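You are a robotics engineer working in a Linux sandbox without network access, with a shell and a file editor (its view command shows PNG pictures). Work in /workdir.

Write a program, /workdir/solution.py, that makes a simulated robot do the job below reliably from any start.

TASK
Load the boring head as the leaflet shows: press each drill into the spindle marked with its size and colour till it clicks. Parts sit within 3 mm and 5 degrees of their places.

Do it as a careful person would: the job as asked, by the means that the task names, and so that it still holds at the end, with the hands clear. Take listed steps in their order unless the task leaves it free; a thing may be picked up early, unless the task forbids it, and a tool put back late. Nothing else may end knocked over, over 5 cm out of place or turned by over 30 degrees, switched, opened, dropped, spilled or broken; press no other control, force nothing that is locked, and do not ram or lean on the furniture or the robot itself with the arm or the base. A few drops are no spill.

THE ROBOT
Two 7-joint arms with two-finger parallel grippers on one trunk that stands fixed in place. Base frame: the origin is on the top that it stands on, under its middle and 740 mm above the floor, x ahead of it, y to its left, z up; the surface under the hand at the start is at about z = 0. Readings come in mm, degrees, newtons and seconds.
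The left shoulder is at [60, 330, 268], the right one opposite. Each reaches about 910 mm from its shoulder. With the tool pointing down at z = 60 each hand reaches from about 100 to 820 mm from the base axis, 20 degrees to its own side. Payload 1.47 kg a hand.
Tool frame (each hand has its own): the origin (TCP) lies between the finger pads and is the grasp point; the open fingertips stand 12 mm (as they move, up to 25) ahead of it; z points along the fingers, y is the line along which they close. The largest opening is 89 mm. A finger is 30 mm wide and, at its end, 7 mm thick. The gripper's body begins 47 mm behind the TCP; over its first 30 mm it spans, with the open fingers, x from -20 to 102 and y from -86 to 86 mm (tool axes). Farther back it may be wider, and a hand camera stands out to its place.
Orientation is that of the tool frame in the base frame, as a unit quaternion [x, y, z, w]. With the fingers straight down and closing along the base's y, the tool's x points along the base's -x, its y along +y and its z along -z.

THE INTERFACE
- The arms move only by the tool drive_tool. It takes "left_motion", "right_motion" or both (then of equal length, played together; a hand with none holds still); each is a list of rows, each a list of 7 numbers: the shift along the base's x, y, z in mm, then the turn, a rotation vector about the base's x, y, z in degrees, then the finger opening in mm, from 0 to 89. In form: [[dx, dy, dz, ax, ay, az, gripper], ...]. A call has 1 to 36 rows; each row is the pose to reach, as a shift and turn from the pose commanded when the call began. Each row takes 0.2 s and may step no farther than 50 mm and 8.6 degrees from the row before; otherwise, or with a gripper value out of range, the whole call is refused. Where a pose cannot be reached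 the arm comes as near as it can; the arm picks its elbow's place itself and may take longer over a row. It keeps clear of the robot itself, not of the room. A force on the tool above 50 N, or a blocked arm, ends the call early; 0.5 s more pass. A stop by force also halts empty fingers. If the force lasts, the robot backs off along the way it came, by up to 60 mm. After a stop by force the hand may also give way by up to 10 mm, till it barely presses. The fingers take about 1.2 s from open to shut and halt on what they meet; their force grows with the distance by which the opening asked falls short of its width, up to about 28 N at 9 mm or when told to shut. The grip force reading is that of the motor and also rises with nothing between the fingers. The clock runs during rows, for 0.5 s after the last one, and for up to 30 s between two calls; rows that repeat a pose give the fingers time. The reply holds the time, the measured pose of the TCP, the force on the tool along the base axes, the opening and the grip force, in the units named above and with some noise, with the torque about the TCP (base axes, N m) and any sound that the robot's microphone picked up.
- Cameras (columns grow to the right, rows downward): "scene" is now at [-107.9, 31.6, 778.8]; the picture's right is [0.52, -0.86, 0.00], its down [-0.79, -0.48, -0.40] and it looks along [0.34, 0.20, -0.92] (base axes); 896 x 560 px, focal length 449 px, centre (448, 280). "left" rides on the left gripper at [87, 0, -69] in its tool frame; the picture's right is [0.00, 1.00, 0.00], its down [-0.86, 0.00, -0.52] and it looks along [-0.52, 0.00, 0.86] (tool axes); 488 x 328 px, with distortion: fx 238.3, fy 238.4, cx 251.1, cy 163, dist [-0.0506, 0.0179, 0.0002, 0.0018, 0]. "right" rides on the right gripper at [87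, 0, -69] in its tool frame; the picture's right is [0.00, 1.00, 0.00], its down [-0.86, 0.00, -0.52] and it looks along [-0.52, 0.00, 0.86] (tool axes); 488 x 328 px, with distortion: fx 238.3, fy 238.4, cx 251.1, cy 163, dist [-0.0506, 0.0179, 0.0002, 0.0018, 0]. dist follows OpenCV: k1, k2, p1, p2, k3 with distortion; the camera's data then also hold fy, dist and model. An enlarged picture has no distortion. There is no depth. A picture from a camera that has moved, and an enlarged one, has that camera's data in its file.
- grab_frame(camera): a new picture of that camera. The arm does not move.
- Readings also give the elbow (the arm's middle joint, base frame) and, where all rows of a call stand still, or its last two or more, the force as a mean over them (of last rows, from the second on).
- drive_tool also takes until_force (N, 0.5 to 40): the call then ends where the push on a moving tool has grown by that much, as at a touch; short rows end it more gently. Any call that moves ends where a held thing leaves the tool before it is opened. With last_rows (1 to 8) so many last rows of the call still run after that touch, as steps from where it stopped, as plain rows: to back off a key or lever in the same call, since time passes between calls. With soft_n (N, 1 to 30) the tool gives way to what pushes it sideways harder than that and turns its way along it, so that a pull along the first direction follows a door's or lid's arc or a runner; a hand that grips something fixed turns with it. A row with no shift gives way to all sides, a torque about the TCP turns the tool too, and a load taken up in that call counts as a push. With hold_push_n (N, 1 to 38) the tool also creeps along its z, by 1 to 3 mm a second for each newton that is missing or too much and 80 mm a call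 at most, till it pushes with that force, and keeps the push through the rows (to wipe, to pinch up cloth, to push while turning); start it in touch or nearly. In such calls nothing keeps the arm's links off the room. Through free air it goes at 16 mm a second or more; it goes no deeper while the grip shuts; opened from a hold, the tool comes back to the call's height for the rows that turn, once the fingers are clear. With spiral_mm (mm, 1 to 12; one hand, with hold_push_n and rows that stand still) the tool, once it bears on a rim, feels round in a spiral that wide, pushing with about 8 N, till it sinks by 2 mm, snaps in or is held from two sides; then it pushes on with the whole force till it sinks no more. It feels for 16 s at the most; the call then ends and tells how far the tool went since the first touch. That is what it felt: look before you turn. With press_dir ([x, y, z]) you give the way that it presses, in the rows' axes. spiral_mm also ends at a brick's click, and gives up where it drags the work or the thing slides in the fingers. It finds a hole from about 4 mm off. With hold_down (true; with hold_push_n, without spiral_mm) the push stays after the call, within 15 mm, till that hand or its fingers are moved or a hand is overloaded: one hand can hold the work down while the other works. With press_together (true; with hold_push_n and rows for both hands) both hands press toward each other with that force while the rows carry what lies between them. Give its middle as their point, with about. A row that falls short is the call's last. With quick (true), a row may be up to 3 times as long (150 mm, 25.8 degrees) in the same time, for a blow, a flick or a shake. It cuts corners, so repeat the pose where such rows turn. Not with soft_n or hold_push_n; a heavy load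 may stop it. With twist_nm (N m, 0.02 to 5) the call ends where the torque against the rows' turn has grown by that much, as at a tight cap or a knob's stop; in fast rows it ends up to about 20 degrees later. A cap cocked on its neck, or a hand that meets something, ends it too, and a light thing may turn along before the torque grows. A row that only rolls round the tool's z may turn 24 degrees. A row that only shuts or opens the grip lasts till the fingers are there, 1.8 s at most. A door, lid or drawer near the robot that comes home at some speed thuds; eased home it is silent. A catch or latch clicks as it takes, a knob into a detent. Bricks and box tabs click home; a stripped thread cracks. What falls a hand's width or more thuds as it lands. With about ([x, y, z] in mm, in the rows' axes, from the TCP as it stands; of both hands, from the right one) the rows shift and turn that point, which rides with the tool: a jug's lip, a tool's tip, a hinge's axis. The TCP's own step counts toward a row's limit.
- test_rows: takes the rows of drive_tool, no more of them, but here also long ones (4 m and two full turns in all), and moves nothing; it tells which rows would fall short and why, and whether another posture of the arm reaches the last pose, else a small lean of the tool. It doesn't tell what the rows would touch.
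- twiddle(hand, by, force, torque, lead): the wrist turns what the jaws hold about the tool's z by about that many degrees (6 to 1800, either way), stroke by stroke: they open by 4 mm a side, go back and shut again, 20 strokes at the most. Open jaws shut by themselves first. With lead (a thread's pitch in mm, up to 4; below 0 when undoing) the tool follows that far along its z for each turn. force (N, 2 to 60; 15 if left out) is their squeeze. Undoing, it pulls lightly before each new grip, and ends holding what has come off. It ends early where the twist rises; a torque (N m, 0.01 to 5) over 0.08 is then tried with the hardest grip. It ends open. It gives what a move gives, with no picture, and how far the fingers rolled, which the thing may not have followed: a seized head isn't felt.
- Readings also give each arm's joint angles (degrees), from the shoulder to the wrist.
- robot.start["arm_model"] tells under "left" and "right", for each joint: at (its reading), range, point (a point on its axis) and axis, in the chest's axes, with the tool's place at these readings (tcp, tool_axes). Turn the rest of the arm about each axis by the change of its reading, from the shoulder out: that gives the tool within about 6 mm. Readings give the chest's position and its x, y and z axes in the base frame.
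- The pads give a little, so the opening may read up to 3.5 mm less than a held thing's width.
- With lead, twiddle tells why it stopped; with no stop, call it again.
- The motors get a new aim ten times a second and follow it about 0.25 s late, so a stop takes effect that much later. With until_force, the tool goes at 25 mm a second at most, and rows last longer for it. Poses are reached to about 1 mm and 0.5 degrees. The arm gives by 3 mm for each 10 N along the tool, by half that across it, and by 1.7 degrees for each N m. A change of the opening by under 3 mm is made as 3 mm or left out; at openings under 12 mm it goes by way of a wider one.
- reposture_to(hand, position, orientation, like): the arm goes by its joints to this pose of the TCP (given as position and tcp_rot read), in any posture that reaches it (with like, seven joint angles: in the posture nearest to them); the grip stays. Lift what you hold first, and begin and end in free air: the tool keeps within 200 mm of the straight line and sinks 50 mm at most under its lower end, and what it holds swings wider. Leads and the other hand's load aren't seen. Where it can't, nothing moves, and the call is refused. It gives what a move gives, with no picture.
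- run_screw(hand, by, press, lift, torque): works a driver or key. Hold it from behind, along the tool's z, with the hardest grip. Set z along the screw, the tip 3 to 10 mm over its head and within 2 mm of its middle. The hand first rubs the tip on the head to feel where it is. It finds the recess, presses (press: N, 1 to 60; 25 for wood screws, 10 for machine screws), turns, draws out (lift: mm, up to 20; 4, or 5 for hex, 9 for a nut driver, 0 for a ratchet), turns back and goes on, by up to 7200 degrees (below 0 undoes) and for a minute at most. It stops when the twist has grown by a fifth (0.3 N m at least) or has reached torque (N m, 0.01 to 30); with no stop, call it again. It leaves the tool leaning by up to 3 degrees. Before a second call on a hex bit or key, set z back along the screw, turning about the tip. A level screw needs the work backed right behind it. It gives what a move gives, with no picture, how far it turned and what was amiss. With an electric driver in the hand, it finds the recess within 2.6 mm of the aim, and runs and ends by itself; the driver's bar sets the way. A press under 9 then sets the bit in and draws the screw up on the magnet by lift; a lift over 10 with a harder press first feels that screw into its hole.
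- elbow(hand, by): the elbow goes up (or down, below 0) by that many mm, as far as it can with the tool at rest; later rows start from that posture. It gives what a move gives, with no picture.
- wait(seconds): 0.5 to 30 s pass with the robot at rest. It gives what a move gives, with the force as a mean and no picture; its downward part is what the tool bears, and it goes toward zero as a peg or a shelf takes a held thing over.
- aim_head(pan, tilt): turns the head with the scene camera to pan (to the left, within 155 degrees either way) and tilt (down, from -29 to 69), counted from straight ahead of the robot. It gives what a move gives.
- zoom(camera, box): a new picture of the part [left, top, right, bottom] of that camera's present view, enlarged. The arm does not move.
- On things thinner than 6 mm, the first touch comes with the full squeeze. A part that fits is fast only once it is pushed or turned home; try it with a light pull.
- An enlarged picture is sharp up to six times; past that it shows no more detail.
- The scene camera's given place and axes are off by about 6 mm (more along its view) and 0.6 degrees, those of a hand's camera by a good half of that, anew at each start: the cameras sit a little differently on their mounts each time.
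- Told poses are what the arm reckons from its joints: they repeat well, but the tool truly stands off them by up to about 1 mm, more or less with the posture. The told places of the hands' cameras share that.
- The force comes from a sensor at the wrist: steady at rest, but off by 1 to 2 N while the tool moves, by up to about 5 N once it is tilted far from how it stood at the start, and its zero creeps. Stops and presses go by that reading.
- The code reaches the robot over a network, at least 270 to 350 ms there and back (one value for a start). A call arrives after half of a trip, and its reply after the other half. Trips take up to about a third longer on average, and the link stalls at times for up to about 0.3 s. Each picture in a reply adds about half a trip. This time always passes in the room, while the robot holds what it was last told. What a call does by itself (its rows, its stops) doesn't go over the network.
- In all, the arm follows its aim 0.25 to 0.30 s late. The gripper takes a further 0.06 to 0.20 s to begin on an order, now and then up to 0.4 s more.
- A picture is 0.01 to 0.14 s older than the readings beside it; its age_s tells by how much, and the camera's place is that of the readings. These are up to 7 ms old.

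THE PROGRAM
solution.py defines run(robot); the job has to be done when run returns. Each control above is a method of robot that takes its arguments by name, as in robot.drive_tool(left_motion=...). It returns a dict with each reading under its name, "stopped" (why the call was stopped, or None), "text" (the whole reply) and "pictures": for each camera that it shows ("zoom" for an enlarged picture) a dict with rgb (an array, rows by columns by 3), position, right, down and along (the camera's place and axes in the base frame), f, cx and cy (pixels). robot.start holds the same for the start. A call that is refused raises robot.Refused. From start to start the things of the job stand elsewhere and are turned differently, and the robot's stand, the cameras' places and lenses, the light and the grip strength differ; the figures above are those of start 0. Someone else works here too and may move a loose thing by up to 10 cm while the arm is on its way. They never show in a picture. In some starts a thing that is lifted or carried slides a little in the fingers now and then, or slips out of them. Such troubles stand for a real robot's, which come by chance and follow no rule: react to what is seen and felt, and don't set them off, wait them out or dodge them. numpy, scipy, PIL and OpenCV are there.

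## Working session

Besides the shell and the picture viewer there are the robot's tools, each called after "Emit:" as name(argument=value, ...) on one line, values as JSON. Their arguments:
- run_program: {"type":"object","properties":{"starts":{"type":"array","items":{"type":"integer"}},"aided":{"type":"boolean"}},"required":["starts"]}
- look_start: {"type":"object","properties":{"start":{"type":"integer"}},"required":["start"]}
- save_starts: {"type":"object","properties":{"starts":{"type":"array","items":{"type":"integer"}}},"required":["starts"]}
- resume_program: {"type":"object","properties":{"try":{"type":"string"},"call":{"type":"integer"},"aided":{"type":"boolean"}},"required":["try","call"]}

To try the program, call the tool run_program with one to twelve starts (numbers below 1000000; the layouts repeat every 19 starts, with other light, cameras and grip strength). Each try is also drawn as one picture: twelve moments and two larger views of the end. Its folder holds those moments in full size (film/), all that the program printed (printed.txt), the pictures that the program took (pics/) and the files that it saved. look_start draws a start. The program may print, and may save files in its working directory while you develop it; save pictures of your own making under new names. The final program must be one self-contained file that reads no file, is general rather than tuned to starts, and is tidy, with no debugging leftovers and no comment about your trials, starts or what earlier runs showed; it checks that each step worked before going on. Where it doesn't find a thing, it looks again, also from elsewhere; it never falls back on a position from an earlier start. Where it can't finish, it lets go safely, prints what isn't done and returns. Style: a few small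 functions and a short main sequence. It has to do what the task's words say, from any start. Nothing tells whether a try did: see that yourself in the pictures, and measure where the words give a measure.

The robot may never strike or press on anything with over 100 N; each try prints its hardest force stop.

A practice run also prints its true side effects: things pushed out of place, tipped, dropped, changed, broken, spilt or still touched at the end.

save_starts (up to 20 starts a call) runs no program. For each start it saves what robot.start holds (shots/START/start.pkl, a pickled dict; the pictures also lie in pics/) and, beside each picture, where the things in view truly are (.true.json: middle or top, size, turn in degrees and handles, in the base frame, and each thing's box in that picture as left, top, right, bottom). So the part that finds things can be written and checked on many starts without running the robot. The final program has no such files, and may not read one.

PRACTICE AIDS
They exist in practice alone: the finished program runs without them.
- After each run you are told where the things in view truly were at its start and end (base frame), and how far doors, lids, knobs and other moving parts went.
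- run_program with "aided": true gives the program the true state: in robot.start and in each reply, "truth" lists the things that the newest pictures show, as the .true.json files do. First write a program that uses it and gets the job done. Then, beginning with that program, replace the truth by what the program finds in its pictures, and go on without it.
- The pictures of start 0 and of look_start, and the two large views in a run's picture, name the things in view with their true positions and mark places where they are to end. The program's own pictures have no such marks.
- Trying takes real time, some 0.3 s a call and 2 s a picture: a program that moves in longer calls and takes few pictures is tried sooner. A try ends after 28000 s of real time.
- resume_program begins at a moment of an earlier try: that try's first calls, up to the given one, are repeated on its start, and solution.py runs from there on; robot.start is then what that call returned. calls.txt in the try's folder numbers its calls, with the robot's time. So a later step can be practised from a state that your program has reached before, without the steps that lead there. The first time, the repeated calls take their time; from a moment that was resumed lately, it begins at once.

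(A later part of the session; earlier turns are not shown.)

View /workdir/dev/ends037.png

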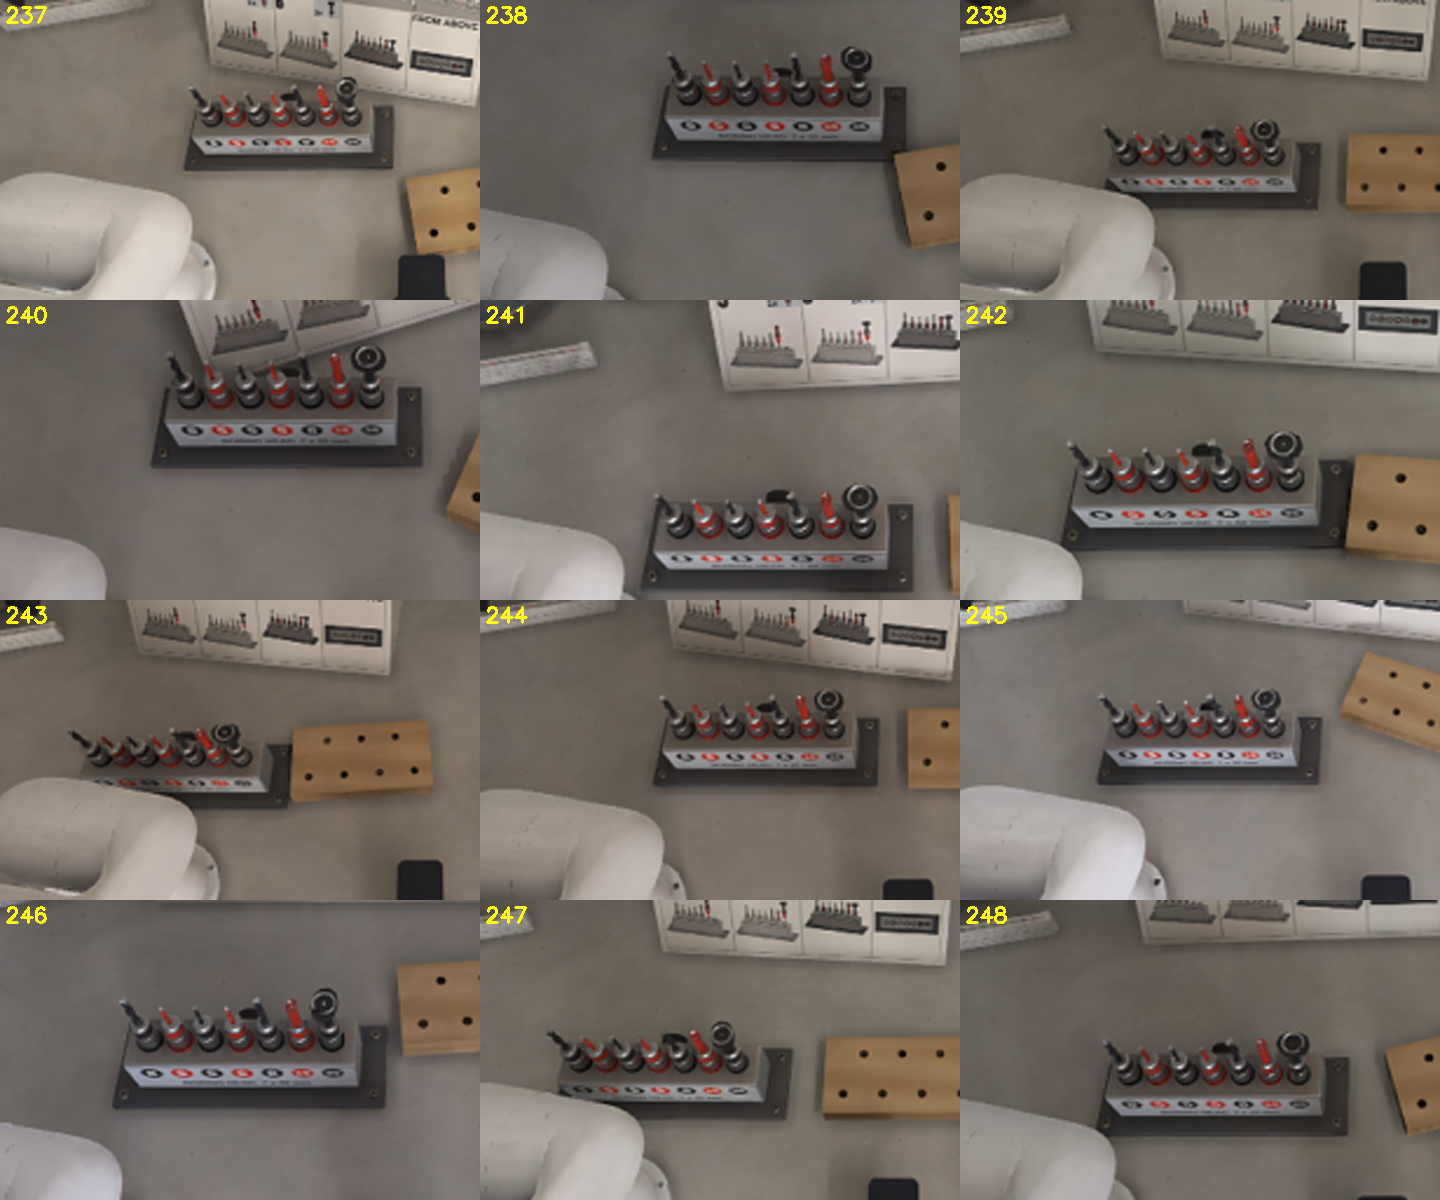

